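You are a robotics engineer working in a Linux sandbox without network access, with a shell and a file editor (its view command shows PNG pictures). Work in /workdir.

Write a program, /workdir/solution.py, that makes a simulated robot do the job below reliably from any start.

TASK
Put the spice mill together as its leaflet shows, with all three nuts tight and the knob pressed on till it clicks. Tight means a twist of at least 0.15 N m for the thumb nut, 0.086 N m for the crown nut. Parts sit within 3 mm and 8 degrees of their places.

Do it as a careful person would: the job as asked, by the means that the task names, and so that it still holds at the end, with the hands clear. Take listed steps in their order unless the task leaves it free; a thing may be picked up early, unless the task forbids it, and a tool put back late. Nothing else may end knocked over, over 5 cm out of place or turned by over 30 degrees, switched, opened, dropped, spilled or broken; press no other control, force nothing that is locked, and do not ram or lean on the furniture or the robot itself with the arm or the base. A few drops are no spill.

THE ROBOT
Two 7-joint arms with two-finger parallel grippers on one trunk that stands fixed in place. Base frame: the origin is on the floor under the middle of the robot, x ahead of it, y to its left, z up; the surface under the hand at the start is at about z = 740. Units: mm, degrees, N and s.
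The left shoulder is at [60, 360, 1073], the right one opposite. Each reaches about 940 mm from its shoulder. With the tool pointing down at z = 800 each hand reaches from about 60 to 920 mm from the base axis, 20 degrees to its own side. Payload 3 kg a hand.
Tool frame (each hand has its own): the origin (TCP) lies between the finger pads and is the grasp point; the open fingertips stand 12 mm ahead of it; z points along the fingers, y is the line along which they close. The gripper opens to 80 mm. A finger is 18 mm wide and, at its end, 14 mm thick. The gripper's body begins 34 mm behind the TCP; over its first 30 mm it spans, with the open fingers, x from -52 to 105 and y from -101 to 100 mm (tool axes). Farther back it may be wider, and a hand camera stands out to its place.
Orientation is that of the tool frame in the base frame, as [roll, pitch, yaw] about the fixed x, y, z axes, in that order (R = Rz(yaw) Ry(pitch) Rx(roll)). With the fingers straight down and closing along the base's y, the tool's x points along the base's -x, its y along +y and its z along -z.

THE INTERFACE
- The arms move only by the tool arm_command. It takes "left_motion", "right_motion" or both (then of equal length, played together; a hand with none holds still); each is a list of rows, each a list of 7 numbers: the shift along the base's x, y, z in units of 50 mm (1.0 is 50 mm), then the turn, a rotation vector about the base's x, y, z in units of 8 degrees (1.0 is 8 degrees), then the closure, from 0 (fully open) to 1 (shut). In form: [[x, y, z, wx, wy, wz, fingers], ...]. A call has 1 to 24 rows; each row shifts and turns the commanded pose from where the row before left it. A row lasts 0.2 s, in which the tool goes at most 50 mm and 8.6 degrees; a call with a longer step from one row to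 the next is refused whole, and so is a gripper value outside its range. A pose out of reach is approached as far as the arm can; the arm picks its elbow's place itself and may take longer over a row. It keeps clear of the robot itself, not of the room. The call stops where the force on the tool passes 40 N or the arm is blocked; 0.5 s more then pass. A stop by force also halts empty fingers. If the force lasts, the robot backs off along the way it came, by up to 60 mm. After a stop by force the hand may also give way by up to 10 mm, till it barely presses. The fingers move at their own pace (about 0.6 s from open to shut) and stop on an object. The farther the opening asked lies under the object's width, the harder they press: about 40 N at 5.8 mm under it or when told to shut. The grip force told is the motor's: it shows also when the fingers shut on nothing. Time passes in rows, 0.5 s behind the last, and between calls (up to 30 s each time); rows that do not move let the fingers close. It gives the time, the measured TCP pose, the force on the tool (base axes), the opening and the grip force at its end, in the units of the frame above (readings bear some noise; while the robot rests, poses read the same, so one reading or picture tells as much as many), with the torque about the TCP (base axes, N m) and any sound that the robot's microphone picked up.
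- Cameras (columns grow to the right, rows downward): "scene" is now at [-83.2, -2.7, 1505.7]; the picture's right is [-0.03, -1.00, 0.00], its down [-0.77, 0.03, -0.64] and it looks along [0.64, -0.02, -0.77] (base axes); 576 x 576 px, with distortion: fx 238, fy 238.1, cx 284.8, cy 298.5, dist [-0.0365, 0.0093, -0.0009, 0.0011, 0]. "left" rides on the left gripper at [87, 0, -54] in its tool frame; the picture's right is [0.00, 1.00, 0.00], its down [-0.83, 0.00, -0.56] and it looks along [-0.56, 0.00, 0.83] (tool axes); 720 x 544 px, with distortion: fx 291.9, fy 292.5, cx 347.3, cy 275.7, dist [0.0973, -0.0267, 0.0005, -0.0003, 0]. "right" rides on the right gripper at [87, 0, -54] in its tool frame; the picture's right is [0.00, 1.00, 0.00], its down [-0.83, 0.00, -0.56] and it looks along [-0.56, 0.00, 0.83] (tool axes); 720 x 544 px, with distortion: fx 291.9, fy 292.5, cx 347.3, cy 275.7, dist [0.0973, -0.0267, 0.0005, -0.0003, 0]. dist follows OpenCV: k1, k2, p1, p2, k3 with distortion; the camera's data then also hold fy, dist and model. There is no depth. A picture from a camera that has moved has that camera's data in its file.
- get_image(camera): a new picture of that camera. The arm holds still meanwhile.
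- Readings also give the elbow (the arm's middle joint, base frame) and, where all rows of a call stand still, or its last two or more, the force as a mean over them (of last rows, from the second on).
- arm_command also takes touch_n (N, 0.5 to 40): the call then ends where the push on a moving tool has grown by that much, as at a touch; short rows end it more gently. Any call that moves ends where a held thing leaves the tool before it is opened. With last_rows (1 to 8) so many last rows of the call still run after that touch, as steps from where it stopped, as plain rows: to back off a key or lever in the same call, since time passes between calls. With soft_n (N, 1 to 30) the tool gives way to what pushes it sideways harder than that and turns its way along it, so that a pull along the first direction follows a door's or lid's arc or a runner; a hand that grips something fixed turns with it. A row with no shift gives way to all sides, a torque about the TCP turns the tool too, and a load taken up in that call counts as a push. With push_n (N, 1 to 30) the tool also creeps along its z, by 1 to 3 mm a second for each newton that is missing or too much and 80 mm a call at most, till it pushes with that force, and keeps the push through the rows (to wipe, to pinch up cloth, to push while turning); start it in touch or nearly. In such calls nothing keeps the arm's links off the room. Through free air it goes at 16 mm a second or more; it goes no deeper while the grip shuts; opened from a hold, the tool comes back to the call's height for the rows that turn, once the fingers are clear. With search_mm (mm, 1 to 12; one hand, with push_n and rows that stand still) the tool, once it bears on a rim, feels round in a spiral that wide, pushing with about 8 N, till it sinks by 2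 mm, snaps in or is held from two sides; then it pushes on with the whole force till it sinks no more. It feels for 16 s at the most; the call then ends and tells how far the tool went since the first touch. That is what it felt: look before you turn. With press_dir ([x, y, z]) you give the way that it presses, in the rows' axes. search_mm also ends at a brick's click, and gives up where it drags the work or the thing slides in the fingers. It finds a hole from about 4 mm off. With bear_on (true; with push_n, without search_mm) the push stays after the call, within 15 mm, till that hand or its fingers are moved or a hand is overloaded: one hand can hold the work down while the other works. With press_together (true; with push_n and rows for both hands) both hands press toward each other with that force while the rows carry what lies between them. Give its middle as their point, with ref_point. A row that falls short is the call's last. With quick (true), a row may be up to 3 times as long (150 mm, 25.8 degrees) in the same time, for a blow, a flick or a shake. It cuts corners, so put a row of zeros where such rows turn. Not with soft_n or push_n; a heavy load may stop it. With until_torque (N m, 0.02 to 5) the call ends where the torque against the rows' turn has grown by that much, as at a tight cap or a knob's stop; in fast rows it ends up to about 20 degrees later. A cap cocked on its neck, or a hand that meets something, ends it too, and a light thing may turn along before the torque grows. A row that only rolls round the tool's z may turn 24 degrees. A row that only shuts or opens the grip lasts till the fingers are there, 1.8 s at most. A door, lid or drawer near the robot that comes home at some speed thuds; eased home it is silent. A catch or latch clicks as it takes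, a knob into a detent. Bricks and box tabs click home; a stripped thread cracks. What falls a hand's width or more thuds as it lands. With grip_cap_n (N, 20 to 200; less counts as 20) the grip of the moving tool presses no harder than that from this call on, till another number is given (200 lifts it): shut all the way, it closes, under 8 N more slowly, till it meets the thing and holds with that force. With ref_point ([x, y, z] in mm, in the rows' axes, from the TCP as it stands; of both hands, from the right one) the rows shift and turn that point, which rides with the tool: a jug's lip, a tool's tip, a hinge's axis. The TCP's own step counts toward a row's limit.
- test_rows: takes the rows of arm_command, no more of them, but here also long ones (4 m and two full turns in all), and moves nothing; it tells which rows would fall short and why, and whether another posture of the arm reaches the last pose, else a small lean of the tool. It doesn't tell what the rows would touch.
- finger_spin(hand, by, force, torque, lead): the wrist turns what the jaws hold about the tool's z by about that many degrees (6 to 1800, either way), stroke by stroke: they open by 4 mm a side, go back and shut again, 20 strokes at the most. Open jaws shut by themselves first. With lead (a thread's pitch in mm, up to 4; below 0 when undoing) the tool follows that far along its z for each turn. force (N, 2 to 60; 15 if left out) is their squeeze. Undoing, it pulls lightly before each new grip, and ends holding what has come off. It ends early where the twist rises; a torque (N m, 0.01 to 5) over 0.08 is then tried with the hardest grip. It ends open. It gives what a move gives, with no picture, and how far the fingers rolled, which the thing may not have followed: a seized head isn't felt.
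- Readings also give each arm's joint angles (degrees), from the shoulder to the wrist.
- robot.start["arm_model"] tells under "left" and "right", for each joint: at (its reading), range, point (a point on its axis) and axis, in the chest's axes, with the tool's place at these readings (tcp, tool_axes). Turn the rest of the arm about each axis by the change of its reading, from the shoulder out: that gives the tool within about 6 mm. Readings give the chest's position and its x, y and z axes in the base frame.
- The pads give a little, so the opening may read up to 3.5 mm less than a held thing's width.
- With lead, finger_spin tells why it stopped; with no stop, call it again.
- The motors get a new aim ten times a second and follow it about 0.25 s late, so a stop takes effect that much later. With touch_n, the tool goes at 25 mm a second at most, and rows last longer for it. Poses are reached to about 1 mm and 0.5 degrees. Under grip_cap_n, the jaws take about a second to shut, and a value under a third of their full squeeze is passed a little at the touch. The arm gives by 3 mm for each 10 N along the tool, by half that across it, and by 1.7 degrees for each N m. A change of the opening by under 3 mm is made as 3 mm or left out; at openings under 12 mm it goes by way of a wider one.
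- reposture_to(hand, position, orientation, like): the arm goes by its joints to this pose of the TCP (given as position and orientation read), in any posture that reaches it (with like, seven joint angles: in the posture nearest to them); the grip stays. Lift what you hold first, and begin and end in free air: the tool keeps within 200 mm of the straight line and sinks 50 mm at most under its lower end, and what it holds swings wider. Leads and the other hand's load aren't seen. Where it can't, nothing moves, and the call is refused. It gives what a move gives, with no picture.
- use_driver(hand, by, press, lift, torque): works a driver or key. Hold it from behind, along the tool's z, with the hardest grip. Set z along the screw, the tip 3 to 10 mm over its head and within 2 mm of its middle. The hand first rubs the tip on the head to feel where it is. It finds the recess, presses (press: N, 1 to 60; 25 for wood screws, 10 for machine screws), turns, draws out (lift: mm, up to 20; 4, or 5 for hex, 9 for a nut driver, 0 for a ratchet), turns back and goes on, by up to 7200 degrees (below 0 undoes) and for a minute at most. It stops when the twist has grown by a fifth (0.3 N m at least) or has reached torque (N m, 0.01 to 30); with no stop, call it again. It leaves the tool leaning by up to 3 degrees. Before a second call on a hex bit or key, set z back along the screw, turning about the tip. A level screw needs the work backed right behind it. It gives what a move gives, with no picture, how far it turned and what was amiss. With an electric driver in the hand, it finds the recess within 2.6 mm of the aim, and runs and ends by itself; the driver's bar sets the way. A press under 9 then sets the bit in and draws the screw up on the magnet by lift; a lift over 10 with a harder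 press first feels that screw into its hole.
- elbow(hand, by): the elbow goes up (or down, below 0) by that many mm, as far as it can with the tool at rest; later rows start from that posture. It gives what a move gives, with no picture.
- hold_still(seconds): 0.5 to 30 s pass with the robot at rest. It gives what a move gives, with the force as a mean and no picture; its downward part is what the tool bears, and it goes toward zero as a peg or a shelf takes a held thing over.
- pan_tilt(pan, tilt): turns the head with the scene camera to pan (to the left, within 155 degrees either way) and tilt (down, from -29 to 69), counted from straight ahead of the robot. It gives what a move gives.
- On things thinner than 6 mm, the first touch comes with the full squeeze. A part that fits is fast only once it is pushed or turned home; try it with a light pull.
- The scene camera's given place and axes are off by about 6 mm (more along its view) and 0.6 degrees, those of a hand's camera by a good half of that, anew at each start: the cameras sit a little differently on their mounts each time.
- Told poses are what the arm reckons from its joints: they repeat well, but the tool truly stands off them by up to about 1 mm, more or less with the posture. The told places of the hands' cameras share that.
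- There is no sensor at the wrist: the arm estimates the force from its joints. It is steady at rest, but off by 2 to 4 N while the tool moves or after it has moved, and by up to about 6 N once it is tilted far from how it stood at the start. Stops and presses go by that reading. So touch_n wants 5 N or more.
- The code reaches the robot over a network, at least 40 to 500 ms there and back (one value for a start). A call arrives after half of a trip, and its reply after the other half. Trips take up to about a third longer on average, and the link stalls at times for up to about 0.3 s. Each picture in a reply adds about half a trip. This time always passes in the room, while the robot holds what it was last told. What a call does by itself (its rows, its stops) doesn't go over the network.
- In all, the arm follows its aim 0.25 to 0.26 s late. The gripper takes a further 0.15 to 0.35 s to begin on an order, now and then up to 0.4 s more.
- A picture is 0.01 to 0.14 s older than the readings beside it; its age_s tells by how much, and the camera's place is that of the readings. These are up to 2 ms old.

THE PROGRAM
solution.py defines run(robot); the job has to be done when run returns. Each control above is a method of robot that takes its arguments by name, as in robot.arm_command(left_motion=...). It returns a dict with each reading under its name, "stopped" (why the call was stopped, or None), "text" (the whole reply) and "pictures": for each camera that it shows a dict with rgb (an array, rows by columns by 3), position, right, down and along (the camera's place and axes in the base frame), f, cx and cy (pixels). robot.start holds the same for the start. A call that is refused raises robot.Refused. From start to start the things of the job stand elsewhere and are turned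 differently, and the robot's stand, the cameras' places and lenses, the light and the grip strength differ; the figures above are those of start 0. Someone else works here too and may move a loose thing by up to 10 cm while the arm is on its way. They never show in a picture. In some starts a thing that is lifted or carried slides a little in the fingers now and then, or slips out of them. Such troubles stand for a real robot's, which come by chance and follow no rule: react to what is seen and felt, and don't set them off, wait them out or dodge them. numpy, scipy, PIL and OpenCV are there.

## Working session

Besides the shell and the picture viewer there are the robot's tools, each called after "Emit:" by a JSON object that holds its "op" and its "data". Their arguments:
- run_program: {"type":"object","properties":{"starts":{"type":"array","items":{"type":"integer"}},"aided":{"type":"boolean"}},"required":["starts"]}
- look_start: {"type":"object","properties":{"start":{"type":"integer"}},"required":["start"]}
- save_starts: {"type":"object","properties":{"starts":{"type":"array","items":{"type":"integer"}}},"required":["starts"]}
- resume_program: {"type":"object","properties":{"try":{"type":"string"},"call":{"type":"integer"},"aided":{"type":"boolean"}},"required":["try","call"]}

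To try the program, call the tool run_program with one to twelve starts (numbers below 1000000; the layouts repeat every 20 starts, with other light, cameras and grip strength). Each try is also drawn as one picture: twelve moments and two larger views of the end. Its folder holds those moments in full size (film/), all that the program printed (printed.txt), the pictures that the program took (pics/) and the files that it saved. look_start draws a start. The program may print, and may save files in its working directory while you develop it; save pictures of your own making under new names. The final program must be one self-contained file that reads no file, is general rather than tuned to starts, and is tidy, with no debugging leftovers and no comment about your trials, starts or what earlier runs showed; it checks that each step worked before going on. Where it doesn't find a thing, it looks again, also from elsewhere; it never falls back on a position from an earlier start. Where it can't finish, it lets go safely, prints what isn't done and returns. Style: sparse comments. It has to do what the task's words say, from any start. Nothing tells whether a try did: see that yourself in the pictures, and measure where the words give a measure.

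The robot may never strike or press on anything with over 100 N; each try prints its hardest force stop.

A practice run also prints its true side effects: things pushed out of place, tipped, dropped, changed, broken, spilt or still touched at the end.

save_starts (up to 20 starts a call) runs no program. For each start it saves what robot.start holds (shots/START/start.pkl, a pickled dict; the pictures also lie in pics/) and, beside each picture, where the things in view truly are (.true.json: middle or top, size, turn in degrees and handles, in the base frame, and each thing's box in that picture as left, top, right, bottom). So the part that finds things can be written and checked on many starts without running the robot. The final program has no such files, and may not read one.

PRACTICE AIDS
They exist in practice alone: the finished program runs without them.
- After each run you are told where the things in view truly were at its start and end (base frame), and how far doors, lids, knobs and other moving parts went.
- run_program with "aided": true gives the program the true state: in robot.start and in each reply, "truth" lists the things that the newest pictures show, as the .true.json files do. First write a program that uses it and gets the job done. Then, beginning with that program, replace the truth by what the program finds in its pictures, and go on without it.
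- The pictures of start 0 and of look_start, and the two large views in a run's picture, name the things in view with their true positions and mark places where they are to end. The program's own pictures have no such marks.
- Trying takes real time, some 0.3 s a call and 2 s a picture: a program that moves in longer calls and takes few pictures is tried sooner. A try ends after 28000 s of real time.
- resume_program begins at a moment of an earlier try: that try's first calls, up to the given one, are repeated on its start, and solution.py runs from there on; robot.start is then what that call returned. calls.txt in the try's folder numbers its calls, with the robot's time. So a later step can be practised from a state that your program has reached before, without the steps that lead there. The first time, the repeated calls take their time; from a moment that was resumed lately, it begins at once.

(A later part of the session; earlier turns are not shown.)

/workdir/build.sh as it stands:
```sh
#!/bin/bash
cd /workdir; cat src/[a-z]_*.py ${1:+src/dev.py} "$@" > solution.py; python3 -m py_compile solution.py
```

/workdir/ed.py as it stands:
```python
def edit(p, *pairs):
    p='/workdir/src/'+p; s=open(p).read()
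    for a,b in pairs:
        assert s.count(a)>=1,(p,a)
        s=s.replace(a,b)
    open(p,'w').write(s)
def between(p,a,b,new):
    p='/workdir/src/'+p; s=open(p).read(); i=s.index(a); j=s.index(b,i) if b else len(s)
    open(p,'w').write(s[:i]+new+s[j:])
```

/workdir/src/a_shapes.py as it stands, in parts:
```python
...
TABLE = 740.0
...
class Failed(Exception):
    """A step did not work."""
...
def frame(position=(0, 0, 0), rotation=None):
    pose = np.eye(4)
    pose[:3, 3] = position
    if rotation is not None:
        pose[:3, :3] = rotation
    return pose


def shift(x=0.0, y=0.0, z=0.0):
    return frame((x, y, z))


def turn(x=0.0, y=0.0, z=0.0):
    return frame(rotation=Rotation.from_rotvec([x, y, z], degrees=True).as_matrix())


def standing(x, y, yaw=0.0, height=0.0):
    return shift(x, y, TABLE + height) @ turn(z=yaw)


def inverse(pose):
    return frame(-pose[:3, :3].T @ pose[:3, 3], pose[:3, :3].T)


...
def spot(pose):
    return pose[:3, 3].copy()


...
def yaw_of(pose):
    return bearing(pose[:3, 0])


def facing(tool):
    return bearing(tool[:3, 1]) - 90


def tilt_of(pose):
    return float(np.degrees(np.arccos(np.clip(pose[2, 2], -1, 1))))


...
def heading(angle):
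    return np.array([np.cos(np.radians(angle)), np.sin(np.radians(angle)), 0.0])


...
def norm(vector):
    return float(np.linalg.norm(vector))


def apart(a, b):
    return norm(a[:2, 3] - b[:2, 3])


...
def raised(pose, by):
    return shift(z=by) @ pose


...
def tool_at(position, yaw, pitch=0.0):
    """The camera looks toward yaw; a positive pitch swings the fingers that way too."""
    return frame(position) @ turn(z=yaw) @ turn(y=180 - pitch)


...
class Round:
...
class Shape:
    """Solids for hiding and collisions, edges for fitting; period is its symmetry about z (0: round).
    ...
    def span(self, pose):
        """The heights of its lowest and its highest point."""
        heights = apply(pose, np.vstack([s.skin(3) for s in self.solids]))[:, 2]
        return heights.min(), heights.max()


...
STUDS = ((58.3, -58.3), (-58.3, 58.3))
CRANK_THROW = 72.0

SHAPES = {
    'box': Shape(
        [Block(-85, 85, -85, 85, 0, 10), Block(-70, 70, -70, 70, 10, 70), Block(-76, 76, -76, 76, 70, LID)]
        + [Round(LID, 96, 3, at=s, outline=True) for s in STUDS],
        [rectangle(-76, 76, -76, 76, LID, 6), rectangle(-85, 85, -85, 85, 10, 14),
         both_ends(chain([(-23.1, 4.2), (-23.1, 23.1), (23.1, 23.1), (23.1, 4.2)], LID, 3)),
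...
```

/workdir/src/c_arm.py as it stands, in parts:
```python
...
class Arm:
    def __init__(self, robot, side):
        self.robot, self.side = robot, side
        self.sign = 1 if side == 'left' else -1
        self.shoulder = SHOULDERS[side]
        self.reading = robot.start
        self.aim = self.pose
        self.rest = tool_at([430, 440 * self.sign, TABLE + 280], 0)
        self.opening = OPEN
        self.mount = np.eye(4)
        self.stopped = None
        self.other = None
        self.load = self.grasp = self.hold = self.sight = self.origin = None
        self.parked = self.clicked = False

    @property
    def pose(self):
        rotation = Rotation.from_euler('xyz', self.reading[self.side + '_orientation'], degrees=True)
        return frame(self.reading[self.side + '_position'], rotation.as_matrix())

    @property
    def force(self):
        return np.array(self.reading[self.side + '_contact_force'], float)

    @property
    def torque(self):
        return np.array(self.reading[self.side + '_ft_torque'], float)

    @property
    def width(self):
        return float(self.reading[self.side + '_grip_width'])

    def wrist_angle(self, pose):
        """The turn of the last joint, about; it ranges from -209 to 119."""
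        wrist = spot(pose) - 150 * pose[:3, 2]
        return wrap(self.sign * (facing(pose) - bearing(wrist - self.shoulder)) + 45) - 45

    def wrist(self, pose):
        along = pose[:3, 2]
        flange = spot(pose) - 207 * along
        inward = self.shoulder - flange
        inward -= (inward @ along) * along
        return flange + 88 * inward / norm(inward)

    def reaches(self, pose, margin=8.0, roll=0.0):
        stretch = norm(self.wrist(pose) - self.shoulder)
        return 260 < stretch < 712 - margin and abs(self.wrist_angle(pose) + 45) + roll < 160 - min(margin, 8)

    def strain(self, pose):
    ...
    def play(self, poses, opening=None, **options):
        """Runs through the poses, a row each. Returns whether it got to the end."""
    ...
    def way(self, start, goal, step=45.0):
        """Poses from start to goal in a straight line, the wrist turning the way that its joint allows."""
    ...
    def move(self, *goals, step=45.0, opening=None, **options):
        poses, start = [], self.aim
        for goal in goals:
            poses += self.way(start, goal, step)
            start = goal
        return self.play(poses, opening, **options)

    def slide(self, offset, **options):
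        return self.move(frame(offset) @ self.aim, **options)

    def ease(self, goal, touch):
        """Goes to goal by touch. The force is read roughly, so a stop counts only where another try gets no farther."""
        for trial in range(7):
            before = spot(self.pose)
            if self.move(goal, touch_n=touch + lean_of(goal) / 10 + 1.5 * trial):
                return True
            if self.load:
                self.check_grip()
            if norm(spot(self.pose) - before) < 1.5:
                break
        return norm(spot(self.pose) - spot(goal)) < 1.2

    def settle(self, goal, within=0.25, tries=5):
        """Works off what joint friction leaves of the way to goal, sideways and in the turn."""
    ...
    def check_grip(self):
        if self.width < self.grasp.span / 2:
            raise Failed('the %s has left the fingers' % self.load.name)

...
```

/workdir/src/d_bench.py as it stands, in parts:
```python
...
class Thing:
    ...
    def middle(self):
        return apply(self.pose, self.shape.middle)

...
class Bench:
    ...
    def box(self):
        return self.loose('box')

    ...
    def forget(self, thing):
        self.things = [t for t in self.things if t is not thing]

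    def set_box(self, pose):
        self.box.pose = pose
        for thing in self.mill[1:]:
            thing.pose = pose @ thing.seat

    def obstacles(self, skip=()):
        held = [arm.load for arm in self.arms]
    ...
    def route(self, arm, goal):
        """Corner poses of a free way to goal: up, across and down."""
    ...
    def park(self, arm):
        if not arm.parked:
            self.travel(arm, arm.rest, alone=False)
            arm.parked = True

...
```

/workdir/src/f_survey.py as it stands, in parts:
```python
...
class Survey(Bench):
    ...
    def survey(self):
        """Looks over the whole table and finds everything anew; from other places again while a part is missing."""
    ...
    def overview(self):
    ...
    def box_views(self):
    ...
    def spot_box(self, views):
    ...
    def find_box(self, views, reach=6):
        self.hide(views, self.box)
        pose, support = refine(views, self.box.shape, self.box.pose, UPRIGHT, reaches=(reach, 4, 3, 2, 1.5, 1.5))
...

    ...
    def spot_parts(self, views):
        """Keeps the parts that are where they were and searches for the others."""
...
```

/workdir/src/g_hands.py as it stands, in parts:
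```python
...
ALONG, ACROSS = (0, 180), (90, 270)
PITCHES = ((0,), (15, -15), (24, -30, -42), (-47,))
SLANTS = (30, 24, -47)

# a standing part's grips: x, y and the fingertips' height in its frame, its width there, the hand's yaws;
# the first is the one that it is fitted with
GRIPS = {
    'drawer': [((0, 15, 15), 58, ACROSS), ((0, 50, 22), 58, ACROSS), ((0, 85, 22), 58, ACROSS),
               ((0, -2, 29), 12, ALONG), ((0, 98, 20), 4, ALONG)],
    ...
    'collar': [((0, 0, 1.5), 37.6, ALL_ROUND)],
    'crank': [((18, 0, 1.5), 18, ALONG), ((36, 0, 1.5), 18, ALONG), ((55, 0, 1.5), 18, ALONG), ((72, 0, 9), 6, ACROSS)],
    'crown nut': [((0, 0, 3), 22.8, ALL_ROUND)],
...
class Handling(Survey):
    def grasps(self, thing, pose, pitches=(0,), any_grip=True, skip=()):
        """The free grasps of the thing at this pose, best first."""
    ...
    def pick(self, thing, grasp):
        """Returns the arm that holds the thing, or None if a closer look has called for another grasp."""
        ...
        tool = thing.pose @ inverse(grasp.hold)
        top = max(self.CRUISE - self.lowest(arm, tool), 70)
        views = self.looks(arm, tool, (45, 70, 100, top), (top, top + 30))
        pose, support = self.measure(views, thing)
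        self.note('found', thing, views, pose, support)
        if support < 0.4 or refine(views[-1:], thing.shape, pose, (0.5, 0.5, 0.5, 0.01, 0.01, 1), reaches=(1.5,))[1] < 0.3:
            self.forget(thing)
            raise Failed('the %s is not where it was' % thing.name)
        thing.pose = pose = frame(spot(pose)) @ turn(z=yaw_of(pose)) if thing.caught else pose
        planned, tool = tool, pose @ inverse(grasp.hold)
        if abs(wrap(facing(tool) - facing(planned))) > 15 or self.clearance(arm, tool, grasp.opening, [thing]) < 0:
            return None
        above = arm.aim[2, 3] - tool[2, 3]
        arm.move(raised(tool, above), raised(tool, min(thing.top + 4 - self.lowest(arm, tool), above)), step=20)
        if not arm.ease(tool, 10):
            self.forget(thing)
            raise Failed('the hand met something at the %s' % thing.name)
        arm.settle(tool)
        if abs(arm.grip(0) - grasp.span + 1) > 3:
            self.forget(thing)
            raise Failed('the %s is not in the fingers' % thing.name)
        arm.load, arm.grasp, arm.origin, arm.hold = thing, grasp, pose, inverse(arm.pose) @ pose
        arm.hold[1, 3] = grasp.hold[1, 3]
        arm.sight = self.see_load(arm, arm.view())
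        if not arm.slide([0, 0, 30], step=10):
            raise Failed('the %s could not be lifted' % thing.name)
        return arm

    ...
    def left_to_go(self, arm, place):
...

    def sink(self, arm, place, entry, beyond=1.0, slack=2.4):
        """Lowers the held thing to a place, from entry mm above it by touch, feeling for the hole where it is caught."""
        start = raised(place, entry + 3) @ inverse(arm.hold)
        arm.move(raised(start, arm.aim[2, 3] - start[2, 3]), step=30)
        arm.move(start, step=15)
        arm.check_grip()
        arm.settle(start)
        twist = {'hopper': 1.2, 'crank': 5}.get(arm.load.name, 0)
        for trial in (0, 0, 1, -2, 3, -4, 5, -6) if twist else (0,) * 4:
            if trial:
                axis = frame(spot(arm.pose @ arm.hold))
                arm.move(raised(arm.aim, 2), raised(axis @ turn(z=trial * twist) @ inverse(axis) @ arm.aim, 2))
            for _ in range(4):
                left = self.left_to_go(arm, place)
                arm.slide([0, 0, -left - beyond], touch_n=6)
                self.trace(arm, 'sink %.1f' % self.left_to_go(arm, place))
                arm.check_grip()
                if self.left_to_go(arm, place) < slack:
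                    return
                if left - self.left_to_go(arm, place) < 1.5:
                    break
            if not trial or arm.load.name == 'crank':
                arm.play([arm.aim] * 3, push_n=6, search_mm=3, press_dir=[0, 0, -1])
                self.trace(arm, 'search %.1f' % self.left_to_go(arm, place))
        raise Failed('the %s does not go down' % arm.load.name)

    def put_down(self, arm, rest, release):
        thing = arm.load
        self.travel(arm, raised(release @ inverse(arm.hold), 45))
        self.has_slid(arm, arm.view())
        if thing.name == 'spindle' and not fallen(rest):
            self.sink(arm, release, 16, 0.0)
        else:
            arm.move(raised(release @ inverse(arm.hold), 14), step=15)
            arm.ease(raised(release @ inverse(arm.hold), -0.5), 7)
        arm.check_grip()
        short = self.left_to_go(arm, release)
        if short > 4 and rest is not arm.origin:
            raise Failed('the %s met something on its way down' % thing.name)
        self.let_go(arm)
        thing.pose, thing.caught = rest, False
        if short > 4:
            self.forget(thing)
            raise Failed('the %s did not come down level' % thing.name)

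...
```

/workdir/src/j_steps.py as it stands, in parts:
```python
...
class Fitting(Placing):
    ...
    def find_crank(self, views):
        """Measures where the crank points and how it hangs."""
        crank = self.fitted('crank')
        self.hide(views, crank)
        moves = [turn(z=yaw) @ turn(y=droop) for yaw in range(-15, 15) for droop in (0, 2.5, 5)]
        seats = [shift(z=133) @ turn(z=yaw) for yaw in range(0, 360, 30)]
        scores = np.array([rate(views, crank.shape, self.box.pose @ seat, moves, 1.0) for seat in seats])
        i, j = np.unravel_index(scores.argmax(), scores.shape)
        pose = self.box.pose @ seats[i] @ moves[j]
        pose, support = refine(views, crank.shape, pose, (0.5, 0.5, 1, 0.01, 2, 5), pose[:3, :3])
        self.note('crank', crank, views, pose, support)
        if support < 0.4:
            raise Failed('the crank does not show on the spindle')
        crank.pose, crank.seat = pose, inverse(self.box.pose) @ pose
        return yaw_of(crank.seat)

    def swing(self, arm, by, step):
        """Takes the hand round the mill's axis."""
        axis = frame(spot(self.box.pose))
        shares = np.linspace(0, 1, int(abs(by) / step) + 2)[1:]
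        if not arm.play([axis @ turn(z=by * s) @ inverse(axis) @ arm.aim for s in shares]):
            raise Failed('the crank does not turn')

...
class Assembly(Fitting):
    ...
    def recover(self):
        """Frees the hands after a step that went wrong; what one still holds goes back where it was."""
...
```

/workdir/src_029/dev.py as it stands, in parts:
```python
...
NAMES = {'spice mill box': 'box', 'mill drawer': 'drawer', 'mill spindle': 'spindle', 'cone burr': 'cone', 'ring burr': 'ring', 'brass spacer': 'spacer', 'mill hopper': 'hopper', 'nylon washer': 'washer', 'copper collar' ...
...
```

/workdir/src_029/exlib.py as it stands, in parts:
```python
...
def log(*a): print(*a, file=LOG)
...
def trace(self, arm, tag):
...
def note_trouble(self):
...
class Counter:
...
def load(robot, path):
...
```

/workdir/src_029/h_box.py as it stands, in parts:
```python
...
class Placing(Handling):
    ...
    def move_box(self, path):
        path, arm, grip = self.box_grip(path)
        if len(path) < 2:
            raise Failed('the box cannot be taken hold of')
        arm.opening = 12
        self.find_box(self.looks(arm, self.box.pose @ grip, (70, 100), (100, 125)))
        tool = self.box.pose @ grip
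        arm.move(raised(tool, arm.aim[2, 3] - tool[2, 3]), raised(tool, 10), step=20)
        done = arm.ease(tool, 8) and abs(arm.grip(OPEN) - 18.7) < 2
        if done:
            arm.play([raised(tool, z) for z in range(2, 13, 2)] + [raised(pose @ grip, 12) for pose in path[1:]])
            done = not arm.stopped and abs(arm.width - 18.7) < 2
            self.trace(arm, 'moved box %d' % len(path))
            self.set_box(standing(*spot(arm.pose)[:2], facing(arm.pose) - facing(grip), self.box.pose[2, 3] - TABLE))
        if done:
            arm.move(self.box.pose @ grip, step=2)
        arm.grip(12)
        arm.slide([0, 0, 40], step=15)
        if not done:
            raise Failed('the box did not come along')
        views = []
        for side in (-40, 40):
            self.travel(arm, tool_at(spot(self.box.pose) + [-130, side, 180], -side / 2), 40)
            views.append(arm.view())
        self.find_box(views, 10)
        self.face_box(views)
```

```bash
cd /workdir && python3 - <<'E'
from ed import *
edit('a_shapes.py',('CRANK_THROW = 72.0','CRANK_THROW = 70.2'))
edit('c_arm.py',
('''        stretch = norm(self.wrist(pose) - self.shoulder)
        return 260 < stretch < 712 - margin and abs(self.wrist_angle(pose) + 45) + roll < 160 - min(margin, 8)
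''','''        stretch = self.wrist(pose) - self.shoulder
        return (norm(stretch[:2]) > 238 + margin and norm(stretch) < 712 - margin
                and abs(self.wrist_angle(pose) + 45) + roll < 160 - min(margin, 8))
'''),
('tool_at([430, 440 * self.sign, TABLE + 280], 0)','tool_at([400, 560 * self.sign, TABLE + 280], 0)'),
('if self.move(goal, touch_n=touch','if self.move(goal, step=3, touch_n=touch'))
edit('d_bench.py',
('''    @property
    def top(self):
        return self.shape.span(self.pose)[1] - TABLE
''','''    @property
    def top(self):
        return self.shape.span(self.pose)[1] - TABLE

    def found_at(self, pose):
        """Takes over a measured pose; the height of a thing at rest is known better than it shows."""
        rise = pose[2, 3] - self.pose[2, 3]
        self.pose = pose if self.caught or abs(rise) > 3.5 else raised(pose, -rise)
'''))
edit('f_survey.py',('''        thing.pose = pose
        return support
''','''        thing.found_at(pose)
        return support
'''))
edit('g_hands.py',
('((72, 0, 9), 6, ACROSS)','((CRANK_THROW, 0, 9), 6, ACROSS)'),
('''        thing.pose = pose = frame(spot(pose)) @ turn(z=yaw_of(pose)) if thing.caught else pose
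        planned, tool = tool, pose @ inverse(grasp.hold)
''','''        thing.found_at(frame(spot(pose)) @ turn(z=yaw_of(pose)) if thing.caught else pose)
        planned, tool = tool, thing.pose @ inverse(grasp.hold)
'''),
('''thing, grasp, pose, inverse(arm.pose) @ pose
''','''thing, grasp, thing.pose, inverse(arm.pose) @ thing.pose
'''),
('''SLANTS = (30, 24, -47)
''','''SLANTS = (30, 24, -47)
PECKS = [frame(radius * heading(first + angle)) for radius, first in ((1.3, 0), (2.5, 30)) for angle in (0, 180, 60, 240, 120, 300)]

# parts that have to be turned right for the last of their way down: its length, and the step in which turns are tried
KEYED = {'hopper': (22, 1.2), 'crank': (10, 5)}
'''))
between('g_hands.py','    def sink(self','    def put_down(self','''    def sink(self, arm, place, entry, beyond=1.0, slack=2.4):
        """Lowers the held thing to a place, from entry mm above it by touch, feeling for the hole wherever it is caught."""
        start = raised(place, entry + 3) @ inverse(arm.hold)
        arm.move(raised(start, arm.aim[2, 3] - start[2, 3]), step=30)
        arm.move(start, step=15)
        arm.check_grip()
        arm.settle(start)
        for _ in range(12):
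            left = self.left_to_go(arm, place)
            arm.slide([0, 0, -left - beyond], touch_n=6)
            self.trace(arm, 'sink %.1f' % self.left_to_go(arm, place))
            arm.check_grip()
            if apart(arm.pose @ arm.hold, place) > 6:
                break
            if self.left_to_go(arm, place) < slack:
                return
            if left - self.left_to_go(arm, place) < 1.5 and not self.feel_in(arm, self.left_to_go(arm, place)):
                break
        raise Failed('the %s does not go down' % arm.load.name)

    def feel_in(self, arm, left):
        """Whether the held thing gets past what it bears on: by a spiral, else lifted and set down a little elsewhere,
        since a loose shaft follows a spiral."""
        centre, axis = arm.pose, frame(spot(arm.pose @ arm.hold))
        length, twist = KEYED.get(arm.load.name, (0, 0))
        trials = [axis @ turn(z=k * twist) @ inverse(axis) for k in (1, -1, 2, -2, 3, -3)] if left < length else PECKS
        for trial in [None] + trials:
            if trial is not None:
                over = raised(trial @ centre, 2.5)
                arm.play([raised(arm.aim, over[2, 3] - arm.aim[2, 3])] * 2 + [over] * 2)
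                arm.settle(over, 0.4, 2)
                arm.move(raised(arm.aim, -5.5), step=2)
                self.trace(arm, 'peck %.1f' % (arm.pose[2, 3] - centre[2, 3]))
            if arm.pose[2, 3] > centre[2, 3] - 1.6 and (trial is None or left < length and arm.load.name == 'crank'):
                arm.play([arm.aim] * 3, push_n=6, search_mm=3, press_dir=[0, 0, -1])
                self.trace(arm, 'search %.1f' % (arm.pose[2, 3] - centre[2, 3]))
            arm.check_grip()
            if arm.pose[2, 3] < centre[2, 3] - 1.6:
                return True
        return False

''')
edit('h_box.py',('arm.move(self.box.pose @ grip, step=2)','arm.move(raised(self.box.pose @ grip, 1.5), step=2)'))
edit('j_steps.py',('for droop in (0, 2.5, 5)]','for droop in (0, 3, 6, 9)]'),
('''    def swing(self, arm, by, step):
        """Takes the hand round the mill's axis."""
        axis = frame(spot(self.box.pose))
''','''    def swing(self, arm, by, step):
        """Takes the hand round the mill's axis."""
        axis = frame(spot(arm.pose @ arm.hold if arm.load else self.box.pose))
'''))
E
for s in 13 14 15 16 17 18 19 3; do echo "-- $s"; W=130 ./lg.sh 036_start$s "sink|search" | awk '{print $1,$2,$3, ($0~/TOUCH/?"T":"")}' | tr '\n' ';'; echo; done
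```

```text
-- 13
c201 sink 1.1 T;c228 sink 0.4 ;c307 sink 0.2 ;c342 sink 0.2 ;c370 sink -0.0 ;c401 sink 0.2 T;c500 sink 7.0 T;c501 sink 0.2 T;c611 sink 0.1 ;c640 sink -0.1 T;c666 sink 18.3 T;c667 sink 17.3 T;c668 search -0.5 ;c669 sink -0.5 ;c704 sink 5.1 T;c705 sink 5.1 T;c706 search 0.3 ;c707 sink 0.3 ;c883 sink 1.7 T;
-- 14
c131 sink 1.4 ;c159 sink 0.3 ;c191 sink 0.6 ;c219 sink -0.5 ;c251 sink -0.1 ;c280 sink 7.3 T;c281 sink 7.3 T;c282 search -0.5 ;c283 sink -0.5 ;c405 sink 0.9 T;c515 sink 0.3 ;c567 sink 14.9 T;c568 sink -0.5 ;c605 sink 16.0 T;c606 sink 15.7 T;c607 search 15.8 ;c608 sink 15.2 T;c609 search 15.1 ;c611 sink 14.9 T;c612 search 15.1 ;c614 sink 15.1 T;c615 search 4.2 ;c617 sink -0.6 ;c707 sink -0.1 ;c739 sink 5.2 T;c740 sink 5.2 T;c741 search 0.6 ;c742 sink 0.6 ;c936 sink 0.1 ;
-- 15
c203 sink 1.9 T;c231 sink -0.4 ;c258 sink -0.4 ;c318 sink 42.0 T;c319 sink 41.9 T;c320 search 42.0 ;c321 sink 42.0 T;c322 search 42.2 ;c323 sink 42.5 T;c324 search 42.3 ;c325 sink 42.2 T;c326 search 42.5 ;!!! TROUBLE sink:1368 ;c399 sink 0.5 ;c426 sink 34.3 T;c427 sink 1.5 ;c478 sink -0.9 T;c580 sink -0.4 T;c703 sink 0.9 T;c734 sink -0.5 ;c765 sink 6.7 T;c766 sink 6.7 T;c767 search -0.5 ;c768 sink -0.5 ;c799 sink 1.5 T;c993 sink 12.4 T;c994 sink 12.4 T;c995 search 1.8 ;c996 sink 1.6 ;
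-- 16
c164 sink 1.2 T;c195 sink -0.0 ;c227 sink -0.2 ;c282 sink 0.7 ;c312 sink 1.1 ;c342 sink 0.8 T;c460 sink 0.4 T;c578 sink 0.2 ;c608 sink 0.1 ;c642 sink 8.5 T;c643 sink 8.1 T;c644 search 0.5 ;c645 sink 0.4 ;c679 sink 2.1 T;c886 sink 2.0 ;
-- 17
c145 sink 0.8 T;c172 sink 0.0 ;c201 sink 0.4 ;c259 sink 0.0 ;c288 sink 0.3 ;c317 sink 0.8 T;c470 sink 7.7 T;c471 sink 7.6 T;c472 search -0.4 ;c473 sink -0.4 ;c584 sink 0.4 ;c610 sink 0.4 ;c665 sink -0.0 ;c699 sink 4.5 T;c700 sink 4.5 T;c701 search -0.1 ;c702 sink -0.1 ;c962 sink 1.0 ;
-- 18
c203 sink 1.1 ;c233 sink 34.3 T;c234 sink 34.3 T;c235 search 34.4 ;c236 sink 34.3 T;c237 search 34.5 ;c238 sink 34.5 T;c239 search 34.5 ;c240 sink 34.4 T;c241 search 34.5 ;!!! TROUBLE sink:1368 ;c309 sink -0.0 ;c340 sink -0.3 ;c370 sink -0.4 ;c401 sink 32.7 T;c402 sink 32.7 T;c403 search 32.5 ;c404 sink 32.9 T;c405 search 32.8 ;c407 sink 33.1 T;c409 sink 33.1 T;c411 sink 32.8 T;c412 sink 32.8 T;c414 sink 32.7 T;c415 sink 32.7 T;c417 sink 32.3 T;c418 sink 32.4 T;c420 sink 32.3 T;c421 sink 32.3 T;!!! TROUBLE sink:1368 ;c492 sink 0.4 ;c524 sink -0.8 ;c639 sink 0.9 T;c749 sink 21.4 T;c750 sink 21.3 T;c751 search 0.6 ;c752 sink 0.6 ;c788 sink 15.8 T;c789 sink -0.1 T;c824 sink 17.3 T;c825 sink 7.1 T;c826 sink 7.1 T;c827 search -0.6 ;c828 sink -0.6 ;c865 sink 1.1 T;c1055 sink 1.5 ;
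-- 19
c135 sink 1.2 T;c166 sink 33.0 T;c167 sink 1.2 ;c199 sink 0.1 ;c233 sink 0.6 ;c260 sink -0.0 ;c292 sink 0.1 T;c436 sink -0.3 ;c559 sink 0.2 ;c589 sink -0.2 ;c624 sink -0.3 ;c654 sink 1.3 ;c832 sink 2.3 ;
-- 3
c132 sink 0.8 T;c166 sink -0.6 ;c201 sink -0.7 ;c234 sink 41.7 T;c235 sink -0.1 ;c261 sink 0.4 ;c346 sink 7.3 T;c347 sink 0.2 T;c668 sink 0.6 ;c773 sink 0.0 T;c801 sink 0.5 ;c835 sink 8.7 T;c836 sink 8.7 T;c837 search 1.0 ;c838 sink 1.0 ;c867 sink 1.3 T;c1060 sink 2.6 T;
```

```bash
cd /workdir && cat > src/ex16.py <<'E'
import random
def run(robot):
    b = Assembly(Counter(robot)); b.patience = 20; b.survey()
    rnd = random.Random(int(b.box.pose[0, 3] * 10))
    for thing in [t for t in b.things[1:] if t.name != 'block']:
        try:
            g = next((g for p in PITCHES[:2] for g in b.grasps(thing, thing.pose, p, False)), None)
            arm = g and b.pick(thing, g)
            if not arm: continue
            goal = tool_at(spot(b.box.pose) + [-40, 0, 230], facing(arm.aim) + rnd.uniform(-40, 40))
            if not arm.reaches(goal): goal = tool_at(spot(goal), facing(arm.aim))
            corners = b.route(arm, goal); poses = [p for a, c in zip([arm.aim] + corners, corners) for p in arm.way(a, c)]
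            k = min(rnd.randint(1, 6), max(len(poses) - 4, 1))
            arm.play(poses[:k]); arm.play(poses[k:k + 4], opening=arm.width + 14); at = spot(arm.pose)
            arm.load = None; b.forget(thing); b.park(arm)
            b.robot.get_image(camera='scene')
            ts = [t for t in b.robot.truth if NAMES.get(t['name']) == thing.name]
            log('DROP', thing.name, 'from', spot(thing.pose)[:2].round(), 'at', (at - [0, 0, TABLE]).round(), [(t['centre'], t['tilt']) for t in ts])
            for t in ts: b.fixtures.append(Thing('x', standing(*t['centre'][:2]), Shape([Round(0, t['centre'][2] - TABLE + 15, thing.shape.radius * 0.7)])))
        except Failed as e:
            b.note_trouble(); b.recover()
    b.fixtures = b.fixtures[:1]; b.things = b.things[:1]; b.targets = {n: shift(z=100) for n in SHAPES}
    log('FINAL SURVEY', b.robot.n)
    views = b.overview(); b.spot_box(views); views += b.box_views(); b.find_box(views[-8:], 10); b.spot_parts(views)
    b.robot.get_image(camera='scene')
    for t in b.robot.truth: log('TRUE', t['name'], t['centre'], t['tilt'], t['yaw'])
    for t in b.things: log('FOUND', t.name, t.middle.round(), round(tilt_of(t.pose)))
E
./build.sh src/exlib.py src/ex16.py
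```

```text
(no output)
```

Emit:
{"op": "run_program", "data": {"starts": [1,2,4,5,6,7,8,9,10,0], "aided": true}}

```text
start 1: the program ran to its end; ended at 491 s after 284 calls; force stops 0; side effects: sm cone was dropped, not set down; sm hopper was dropped, not set down; sm ring was dropped, not set down; picture: runs/037_start1/film.png
truly, at the start (base frame, mm): spice mill box middle [659.0, 31.0, 788.0], turned -90.0 degrees; mill drawer middle [722.0, -292.0, 760.0], turned 179.0 degrees; mill spindle middle [516.0, 177.0, 798.0], turned -80.0 degrees; cone burr middle [418.0, 260.0, 750.0], turned -86.0 degrees; ring burr middle [688.0, 185.0, 748.0], turned -155.0 degrees; brass spacer middle [472.0, -27.0, 750.0], turned -97.0 degrees; mill hopper middle [698.0, 337.0, 761.0], turned -98.0 degrees; nylon washer middle [744.0, -98.0, 742.0], turned 147.0 degrees; copper collar middle [427.0, -102.0, 744.0], turned -162.0 degrees; mill crank middle [559.0, -123.0, 750.0], turned -176.0 degrees; thumb nut middle [538.0, -68.0, 747.0], turned 145.0 degrees; thumb nut middle [686.0, -113.0, 747.0], turned 161.0 degrees; crown nut middle [643.0, -163.0, 749.0], turned 8.0 degrees; crank knob middle [623.0, -283.0, 753.0], turned 119.0 degrees; spindle block middle [516.0, 177.0, 751.0], turned -80.0 degrees; spice mill leaflet middle [909.0, 40.0, 873.0], turned -90.0 degrees
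truly, at the end (base frame, mm): spice mill box middle [659.0, 31.0, 788.0], turned -90.0 degrees; mill drawer middle [729.0, -291.0, 760.0], turned -179.0 degrees; mill spindle middle [476.0, 38.0, 746.0], turned -19.0 degrees; cone burr middle [466.0, 201.0, 754.0], turned -142.0 degrees; ring burr middle [692.0, 187.0, 748.0], turned -159.0 degrees; brass spacer middle [475.0, -27.0, 750.0], turned -97.0 degrees; mill hopper middle [701.0, 339.0, 761.0], turned -98.0 degrees; nylon washer middle [671.0, -25.0, 820.0], turned 156.0 degrees; copper collar middle [430.0, -100.0, 744.0], turned -163.0 degrees; mill crank middle [559.0, -123.0, 750.0], turned -176.0 degrees; thumb nut middle [542.0, -58.0, 747.0], turned 146.0 degrees; thumb nut middle [686.0, -114.0, 747.0], turned 160.0 degrees; crown nut middle [639.0, -128.0, 749.0], turned 10.0 degrees; crank knob middle [623.0, -283.0, 753.0], turned 119.0 degrees; spindle block middle [520.0, 176.0, 751.0], turned -81.0 degrees; spice mill leaflet middle [909.0, 40.0, 873.0], turned -90.0 degrees

start 2: the program ran to its end; ended at 531 s after 278 calls; force stops 0; side effects: sm ring was dropped, not set down; sm hopper was dropped, not set down; sm cone was dropped, not set down; sm crank was dropped, not set down; sm setter was dropped, not set down; picture: runs/037_start2/film.png
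truly, at the start (base frame, mm): spice mill box middle [770.0, 104.0, 788.0], turned -97.0 degrees; mill drawer middle [460.0, -149.0, 760.0], turned 164.0 degrees; mill spindle middle [715.0, 250.0, 798.0], turned -100.0 degrees; cone burr middle [546.0, 205.0, 750.0], turned -93.0 degrees; ring burr middle [590.0, 406.0, 748.0], turned 66.0 degrees; brass spacer middle [533.0, 145.0, 750.0], turned -163.0 degrees; mill hopper middle [803.0, 402.0, 761.0], turned 18.0 degrees; nylon washer middle [710.0, -272.0, 742.0], turned -56.0 degrees; copper collar middle [626.0, 312.0, 744.0], turned -88.0 degrees; mill crank middle [615.0, 107.0, 750.0], turned 29.0 degrees; thumb nut middle [831.0, -58.0, 747.0], turned 19.0 degrees; thumb nut middle [933.0, -273.0, 747.0], turned 103.0 degrees; crown nut middle [746.0, -107.0, 749.0], turned -177.0 degrees; crank knob middle [539.0, -4.0, 753.0], turned 141.0 degrees; spindle block middle [715.0, 250.0, 751.0], turned -100.0 degrees
truly, at the end (base frame, mm): spice mill box middle [770.0, 104.0, 788.0], turned -97.0 degrees; mill drawer middle [455.0, -148.0, 760.0], turned 165.0 degrees; mill spindle middle [720.0, 96.0, 824.0], turned 170.0 degrees; cone burr middle [546.0, 206.0, 750.0], turned -92.0 degrees; ring burr middle [628.0, 336.0, 748.0], turned 69.0 degrees; brass spacer middle [394.0, 187.0, 747.0], turned -111.0 degrees; mill hopper middle [807.0, 403.0, 761.0], turned 17.0 degrees; nylon washer middle [709.0, -268.0, 742.0], turned -56.0 degrees; copper collar middle [651.0, 298.0, 744.0], turned -31.0 degrees; mill crank middle [629.0, 232.0, 745.0], turned 176.0 degrees; thumb nut middle [831.0, -58.0, 747.0], turned 19.0 degrees; thumb nut middle [933.0, -273.0, 747.0], turned 103.0 degrees;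 crown nut middle [748.0, -107.0, 749.0], turned -177.0 degrees; crank knob middle [539.0, 4.0, 752.0], turned 77.0 degrees; spindle block middle [715.0, 250.0, 751.0], turned -100.0 degrees; spice mill leaflet middle [1013.0, 45.0, 873.0], turned -90.0 degrees

start 4: the program ran to its end; ended at 539 s after 292 calls; force stops 0; side effects: sm drawer was dropped, not set down; sm setter was dropped, not set down; sm cone was dropped, not set down; sm spindle was dropped, not set down; sm ring was dropped, not set down; picture: runs/037_start4/film.png
truly, at the start (base frame, mm): spice mill box middle [605.0, -40.0, 788.0], turned -3.0 degrees; mill drawer middle [538.0, -225.0, 760.0], turned -114.0 degrees; mill spindle middle [753.0, 69.0, 798.0], turned -92.0 degrees; cone burr middle [535.0, 139.0, 750.0], turned 101.0 degrees; ring burr middle [457.0, 53.0, 748.0], turned -31.0 degrees; brass spacer middle [440.0, 233.0, 750.0], turned -26.0 degrees; mill hopper middle [685.0, 205.0, 761.0], turned -135.0 degrees; nylon washer middle [415.0, -312.0, 742.0], turned 54.0 degrees; copper collar middle [416.0, -176.0, 744.0], turned 126.0 degrees; mill crank middle [676.0, -221.0, 750.0], turned -15.0 degrees; thumb nut middle [654.0, -295.0, 747.0], turned 168.0 degrees; thumb nut middle [655.0, -410.0, 747.0], turned 120.0 degrees; crown nut middle [782.0, -221.0, 749.0], turned -57.0 degrees; crank knob middle [752.0, -311.0, 753.0], turned -74.0 degrees; spindle block middle [753.0, 69.0, 751.0], turned -92.0 degrees
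truly, at the end (base frame, mm):

start 5: the program ran to its end; ended at 506 s after 288 calls; force stops 0; side effects: sm hopper was dropped, not set down; sm crank was dropped, not set down; sm cone was dropped, not set down; sm drawer was dropped, not set down; sm ring was dropped, not set down; sm spindle was dropped, not set down; picture: runs/037_start5/film.png
truly, at the start (base frame, mm): spice mill box middle [722.0, -3.0, 788.0], turned 100.0 degrees; mill drawer middle [516.0, -117.0, 760.0], turned -83.0 degrees; mill spindle middle [695.0, 173.0, 798.0], turned -76.0 degrees; cone burr middle [551.0, 62.0, 750.0], turned 91.0 degrees; ring burr middle [437.0, 117.0, 748.0], turned -4.0 degrees; brass spacer middle [596.0, 17.0, 750.0], turned 132.0 degrees; mill hopper middle [731.0, 265.0, 761.0], turned -134.0 degrees; nylon washer middle [505.0, -2.0, 742.0], turned 174.0 degrees; copper collar middle [584.0, 132.0, 744.0], turned 105.0 degrees; mill crank middle [635.0, -265.0, 750.0], turned -153.0 degrees; thumb nut middle [823.0, -214.0, 747.0], turned 93.0 degrees; thumb nut middle [718.0, -311.0, 747.0], turned 101.0 degrees; crown nut middle [688.0, -189.0, 749.0], turned -103.0 degrees; crank knob middle [755.0, -139.0, 753.0], turned 27.0 degrees; spindle block middle [695.0, 173.0, 751.0], turned -76.0 degrees; orange dot key middle [670.0, -465.0, 749.0], turned -90.0 degrees
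truly, at the end (base frame, mm):

start 6: the program ran to its end; ended at 520 s after 277 calls; force stops 0; side effects: sm ring was dropped, not set down; sm setter was dropped, not set down; sm hopper was dropped, not set down; sm crank was dropped, not set down; picture: runs/037_start6/film.png
truly, at the start (base frame, mm): spice mill box middle [660.0, -10.0, 788.0], turned -90.0 degrees; mill drawer middle [603.0, -161.0, 760.0], turned 80.0 degrees; mill spindle middle [562.0, 128.0, 798.0], turned -79.0 degrees; cone burr middle [522.0, -43.0, 750.0], turned -34.0 degrees; ring burr middle [464.0, 255.0, 748.0], turned 35.0 degrees; brass spacer middle [445.0, 17.0, 750.0], turned 50.0 degrees; mill hopper middle [651.0, 300.0, 761.0], turned -156.0 degrees; nylon washer middle [464.0, 188.0, 742.0], turned 117.0 degrees; copper collar middle [423.0, -41.0, 744.0], turned 162.0 degrees; mill crank middle [745.0, -198.0, 750.0], turned -177.0 degrees; thumb nut middle [443.0, -253.0, 747.0], turned -130.0 degrees; thumb nut middle [479.0, -127.0, 747.0], turned -107.0 degrees; crown nut middle [516.0, -396.0, 749.0], turned -170.0 degrees; crank knob middle [757.0, -142.0, 753.0], turned -133.0 degrees; spindle block middle [562.0, 128.0, 751.0], turned -79.0 degrees; orange dot key middle [620.0, -465.0, 749.0], turned -90.0 degrees
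truly, at the end (base frame, mm): spice mill box middle [660.0, -10.0, 788.0], turned -90.0 degrees; mill drawer middle [603.0, -161.0, 760.0], turned 80.0 degrees; mill spindle middle [562.0, 128.0, 798.0], turned -64.0 degrees; cone burr middle [523.0, -42.0, 750.0], turned -34.0 degrees; ring burr middle [508.0, 140.0, 762.0], turned 70.0 degrees; brass spacer middle [446.0, 16.0, 750.0], turned 49.0 degrees; mill hopper middle [665.0, 295.0, 761.0], turned -156.0 degrees; nylon washer middle [473.0, 176.0, 742.0], turned 116.0 degrees; copper collar middle [554.0, -23.0, 744.0], turned 156.0 degrees; mill crank middle [745.0, -201.0, 750.0], turned -176.0 degrees; thumb nut middle [453.0, -235.0, 747.0], turned -129.0 degrees; thumb nut middle [481.0, -125.0, 747.0], turned -114.0 degrees; crown nut middle [515.0, -395.0, 749.0], turned -171.0 degrees; crank knob middle [757.0, -142.0, 753.0], turned -133.0 degrees; spindle block middle [562.0, 128.0, 751.0], turned -79.0 degrees; spice mill leaflet middle [909.0, -10.0, 873.0], turned -90.0 degrees

start 7: the program ran to its end; ended at 462 s after 270 calls; force stops 0; side effects: sm ring was dropped, not set down; sm drawer was dropped, not set down; sm spindle was dropped, not set down; sm hopper was dropped, not set down; picture: runs/037_start7/film.png
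truly, at the start (base frame, mm): spice mill box middle [688.0, -5.0, 788.0], turned -177.0 degrees; mill drawer middle [472.0, -122.0, 760.0], turned 31.0 degrees; mill spindle middle [746.0, 183.0, 798.0], turned -109.0 degrees; cone burr middle [452.0, 9.0, 750.0], turned 62.0 degrees; ring burr middle [535.0, 319.0, 748.0], turned -100.0 degrees; brass spacer middle [424.0, 105.0, 750.0], turned 73.0 degrees; mill hopper middle [685.0, 305.0, 761.0], turned -135.0 degrees; nylon washer middle [545.0, 211.0, 742.0], turned 50.0 degrees; copper collar middle [362.0, 150.0, 744.0], turned 158.0 degrees; mill crank middle [647.0, -169.0, 750.0], turned -80.0 degrees; thumb nut middle [487.0, 77.0, 747.0], turned -81.0 degrees; thumb nut middle [624.0, -358.0, 747.0], turned 67.0 degrees; crown nut middle [720.0, -182.0, 749.0], turned -179.0 degrees; crank knob middle [575.0, -230.0, 753.0], turned 154.0 degrees; spindle block middle [746.0, 183.0, 751.0], turned -109.0 degrees; orange dot key middle [620.0, -415.0, 749.0], turned -90.0 degrees
truly, at the end (base frame, mm):

start 8: the program ran to its end; ended at 450 s after 271 calls; force stops 0; side effects: sm drawer was dropped, not set down; sm setter was dropped, not set down; sm cone was dropped, not set down; picture: runs/037_start8/film.png
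truly, at the start (base frame, mm): spice mill box middle [697.0, 17.0, 788.0], turned -92.0 degrees; mill drawer middle [418.0, -91.0, 760.0], turned -93.0 degrees; mill spindle middle [692.0, 217.0, 798.0], turned -63.0 degrees; cone burr middle [425.0, 174.0, 750.0], turned -168.0 degrees; ring burr middle [523.0, -24.0, 748.0], turned -90.0 degrees; brass spacer middle [593.0, -127.0, 750.0], turned -128.0 degrees; mill hopper middle [683.0, 313.0, 761.0], turned -137.0 degrees; nylon washer middle [537.0, 344.0, 742.0], turned 104.0 degrees; copper collar middle [546.0, -248.0, 744.0], turned -118.0 degrees; mill crank middle [714.0, -121.0, 750.0], turned 35.0 degrees; thumb nut middle [863.0, -250.0, 747.0], turned -71.0 degrees; thumb nut middle [651.0, -234.0, 747.0], turned -178.0 degrees; crown nut middle [629.0, -189.0, 749.0], turned -70.0 degrees; crank knob middle [498.0, 84.0, 753.0], turned 73.0 degrees; spindle block middle [692.0, 217.0, 751.0], turned -63.0 degrees; orange dot key middle [620.0, -415.0, 749.0], turned -90.0 degrees
truly, at the end (base frame, mm): spice mill box middle [697.0, 17.0, 788.0], turned -92.0 degrees; mill drawer middle [522.0, -67.0, 769.0], turned -98.0 degrees; mill spindle middle [646.0, 183.0, 759.0], turned -147.0 degrees; cone burr middle [510.0, 114.0, 750.0], turned -171.0 degrees; ring burr middle [526.0, -19.0, 748.0], turned -84.0 degrees; brass spacer middle [590.0, -127.0, 750.0], turned -128.0 degrees; mill hopper middle [683.0, 313.0, 761.0], turned -137.0 degrees; nylon washer middle [528.0, 343.0, 742.0], turned 105.0 degrees; copper collar middle [548.0, -248.0, 744.0], turned -112.0 degrees; mill crank middle [714.0, -121.0, 750.0], turned 35.0 degrees; thumb nut middle [766.0, -255.0, 747.0], turned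 -70.0 degrees; thumb nut middle [650.0, -235.0, 747.0], turned -170.0 degrees; crown nut middle [626.0, -184.0, 749.0], turned -67.0 degrees; crank knob middle [478.0, 52.0, 757.0], turned -112.0 degrees; spice mill leaflet middle [909.0, 40.0, 873.0], turned -90.0 degrees; spindle block middle [691.0, 216.0, 751.0], turned -63.0 degrees

start 9: the program ran to its end; ended at 469 s after 283 calls; force stops 0; side effects: sm spindle was dropped, not set down; sm drawer was dropped, not set down; sm cone was dropped, not set down; sm crank was dropped, not set down; picture: runs/037_start9/film.png
truly, at the start (base frame, mm): spice mill box middle [710.0, 40.0, 788.0], turned -90.0 degrees; mill drawer middle [807.0, -291.0, 760.0], turned -73.0 degrees; mill spindle middle [747.0, 215.0, 798.0], turned -102.0 degrees; cone burr middle [531.0, 192.0, 750.0], turned -89.0 degrees; ring burr middle [556.0, 76.0, 748.0], turned -173.0 degrees; brass spacer middle [560.0, 272.0, 750.0], turned 136.0 degrees; mill hopper middle [740.0, 306.0, 761.0], turned -133.0 degrees; nylon washer middle [576.0, -53.0, 742.0], turned -126.0 degrees; copper collar middle [633.0, -126.0, 744.0], turned 32.0 degrees; mill crank middle [646.0, -333.0, 750.0], turned -72.0 degrees; thumb nut middle [525.0, -153.0, 747.0], turned 99.0 degrees; thumb nut middle [757.0, -88.0, 747.0], turned -20.0 degrees; crown nut middle [463.0, -13.0, 749.0], turned -79.0 degrees; crank knob middle [516.0, -228.0, 753.0], turned -115.0 degrees; spindle block middle [747.0, 215.0, 751.0], turned -102.0 degrees; orange dot key middle [670.0, -415.0, 749.0], turned -90.0 degrees
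truly, at the end (base frame, mm): spice mill box middle [710.0, 40.0, 788.0], turned -90.0 degrees; mill drawer middle [755.0, -153.0, 760.0], turned -75.0 degrees; mill spindle middle [688.0, 196.0, 746.0], turned -125.0 degrees; cone burr middle [529.0, 192.0, 750.0], turned -91.0 degrees; ring burr middle [559.0, 73.0, 748.0], turned -174.0 degrees; brass spacer middle [559.0, 271.0, 750.0], turned 136.0 degrees; mill hopper middle [740.0, 306.0, 761.0], turned -133.0 degrees; nylon washer middle [575.0, -53.0, 742.0], turned -126.0 degrees; copper collar middle [632.0, -125.0, 744.0], turned 20.0 degrees; mill crank middle [664.0, -335.0, 750.0], turned -56.0 degrees; thumb nut middle [525.0, -153.0, 747.0], turned 96.0 degrees; thumb nut middle [757.0, -88.0, 747.0], turned -20.0 degrees; crown nut middle [463.0, -13.0, 749.0], turned -81.0 degrees; crank knob middle [579.0, -174.0, 753.0], turned -4.0 degrees; spindle block middle [748.0, 216.0, 751.0], turned -102.0 degrees; spice mill leaflet middle [963.0, 90.0, 873.0], turned -89.0 degrees

start 10: the program ran to its end; ended at 524 s after 333 calls; force stops 0; side effects: sm cone was dropped, not set down; sm setter was dropped, not set down; sm ring was dropped, not set down; sm drawer was dropped, not set down; sm spindle was dropped, not set down; sm hopper was dropped, not set down; picture: runs/037_start10/film.png
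truly, at the start (base frame, mm): spice mill box middle [597.0, 36.0, 788.0], turned 179.0 degrees; mill drawer middle [567.0, -219.0, 760.0], turned -149.0 degrees; mill spindle middle [741.0, 195.0, 798.0], turned -77.0 degrees; cone burr middle [446.0, 150.0, 750.0], turned 64.0 degrees; ring burr middle [436.0, 310.0, 748.0], turned 82.0 degrees; brass spacer middle [545.0, 372.0, 750.0], turned -157.0 degrees; mill hopper middle [685.0, 305.0, 761.0], turned -135.0 degrees; nylon washer middle [727.0, -43.0, 742.0], turned -80.0 degrees; copper collar middle [504.0, 247.0, 744.0], turned 142.0 degrees; mill crank middle [392.0, 52.0, 750.0], turned 103.0 degrees; thumb nut middle [374.0, -191.0, 747.0], turned -161.0 degrees; thumb nut middle [387.0, -91.0, 747.0], turned -153.0 degrees; crown nut middle [347.0, -242.0, 749.0], turned 154.0 degrees; crank knob middle [634.0, -361.0, 753.0], turned 145.0 degrees; spindle block middle [741.0, 195.0, 751.0], turned -77.0 degrees; orange dot key middle [620.0, -415.0, 749.0], turned -90.0 degrees
truly, at the end (base frame, mm): spice mill box middle [597.0, 36.0, 788.0], turned 179.0 degrees; mill drawer middle [572.0, -72.0, 808.0], turned -167.0 degrees; mill spindle middle [756.0, 148.0, 760.0], turned 169.0 degrees; cone burr middle [435.0, 154.0, 750.0], turned 68.0 degrees; ring burr middle [483.0, 202.0, 748.0], turned 69.0 degrees; brass spacer middle [547.0, 372.0, 750.0], turned -157.0 degrees; mill hopper middle [633.0, 220.0, 761.0], turned -127.0 degrees; nylon washer middle [726.0, -44.0, 742.0], turned -80.0 degrees; copper collar middle [525.0, 157.0, 744.0], turned 144.0 degrees; mill crank middle [493.0, 46.0, 749.0], turned 94.0 degrees; thumb nut middle [372.0, -192.0, 747.0], turned -160.0 degrees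; thumb nut middle [488.0, -14.0, 747.0], turned -158.0 degrees; crown nut middle [421.0, -144.0, 749.0], turned 143.0 degrees; crank knob middle [628.0, -355.0, 753.0], turned -133.0 degrees; spindle block middle [742.0, 194.0, 751.0], turned -80.0 degrees; spice mill leaflet middle [915.0, 134.0, 873.0], turned -90.0 degrees

start 0: the program ran to its end; ended at 448 s after 257 calls; force stops 0; side effects: sm ring was dropped, not set down; sm hopper was dropped, not set down; sm drawer was dropped, not set down; sm setter was dropped, not set down; picture: runs/037_start0/film.png
truly, at the start (base frame, mm): spice mill box middle [638.0, -7.0, 788.0], turned -90.0 degrees; mill drawer middle [477.0, -247.0, 760.0], turned -96.0 degrees; mill spindle middle [582.0, 190.0, 798.0], turned -78.0 degrees; cone burr middle [710.0, 114.0, 750.0], turned 2.0 degrees; ring burr middle [377.0, 164.0, 748.0], turned -123.0 degrees; brass spacer middle [505.0, 93.0, 750.0], turned 91.0 degrees; mill hopper middle [685.0, 255.0, 761.0], turned -135.0 degrees; nylon washer middle [459.0, 117.0, 742.0], turned -116.0 degrees; copper collar middle [467.0, -21.0, 744.0], turned -160.0 degrees; mill crank middle [672.0, -189.0, 750.0], turned -15.0 degrees; thumb nut middle [746.0, -381.0, 747.0], turned 179.0 degrees; thumb nut middle [354.0, -258.0, 747.0], turned -119.0 degrees; crown nut middle [757.0, -161.0, 749.0], turned -36.0 degrees; crank knob middle [390.0, 29.0, 753.0], turned -136.0 degrees; spindle block middle [582.0, 190.0, 751.0], turned -78.0 degrees; orange dot key middle [620.0, -465.0, 749.0], turned -90.0 degrees
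truly, at the end (base frame, mm): spice mill box middle [638.0, -7.0, 788.0], turned -90.0 degrees; mill drawer middle [507.0, -200.0, 760.0], turned -97.0 degrees; mill spindle middle [573.0, 211.0, 798.0], turned -75.0 degrees; cone burr middle [710.0, 114.0, 750.0], turned 2.0 degrees; ring burr middle [468.0, 99.0, 751.0], turned -118.0 degrees; brass spacer middle [526.0, 90.0, 747.0], turned 29.0 degrees; mill hopper middle [657.0, 133.0, 761.0], turned -115.0 degrees; nylon washer middle [462.0, 117.0, 742.0], turned -116.0 degrees; copper collar middle [528.0, 0.0, 744.0], turned 20.0 degrees; mill crank middle [672.0, -189.0, 750.0], turned -15.0 degrees; thumb nut middle [747.0, -381.0, 747.0], turned 179.0 degrees; thumb nut middle [354.0, -260.0, 747.0], turned -126.0 degrees; crown nut middle [753.0, -159.0, 749.0], turned -38.0 degrees; crank knob middle [396.0, 31.0, 753.0], turned -27.0 degrees; spindle block middle [573.0, 211.0, 751.0], turned -70.0 degrees; spice mill leaflet middle [910.0, 45.0, 873.0], turned -88.0 degrees
```

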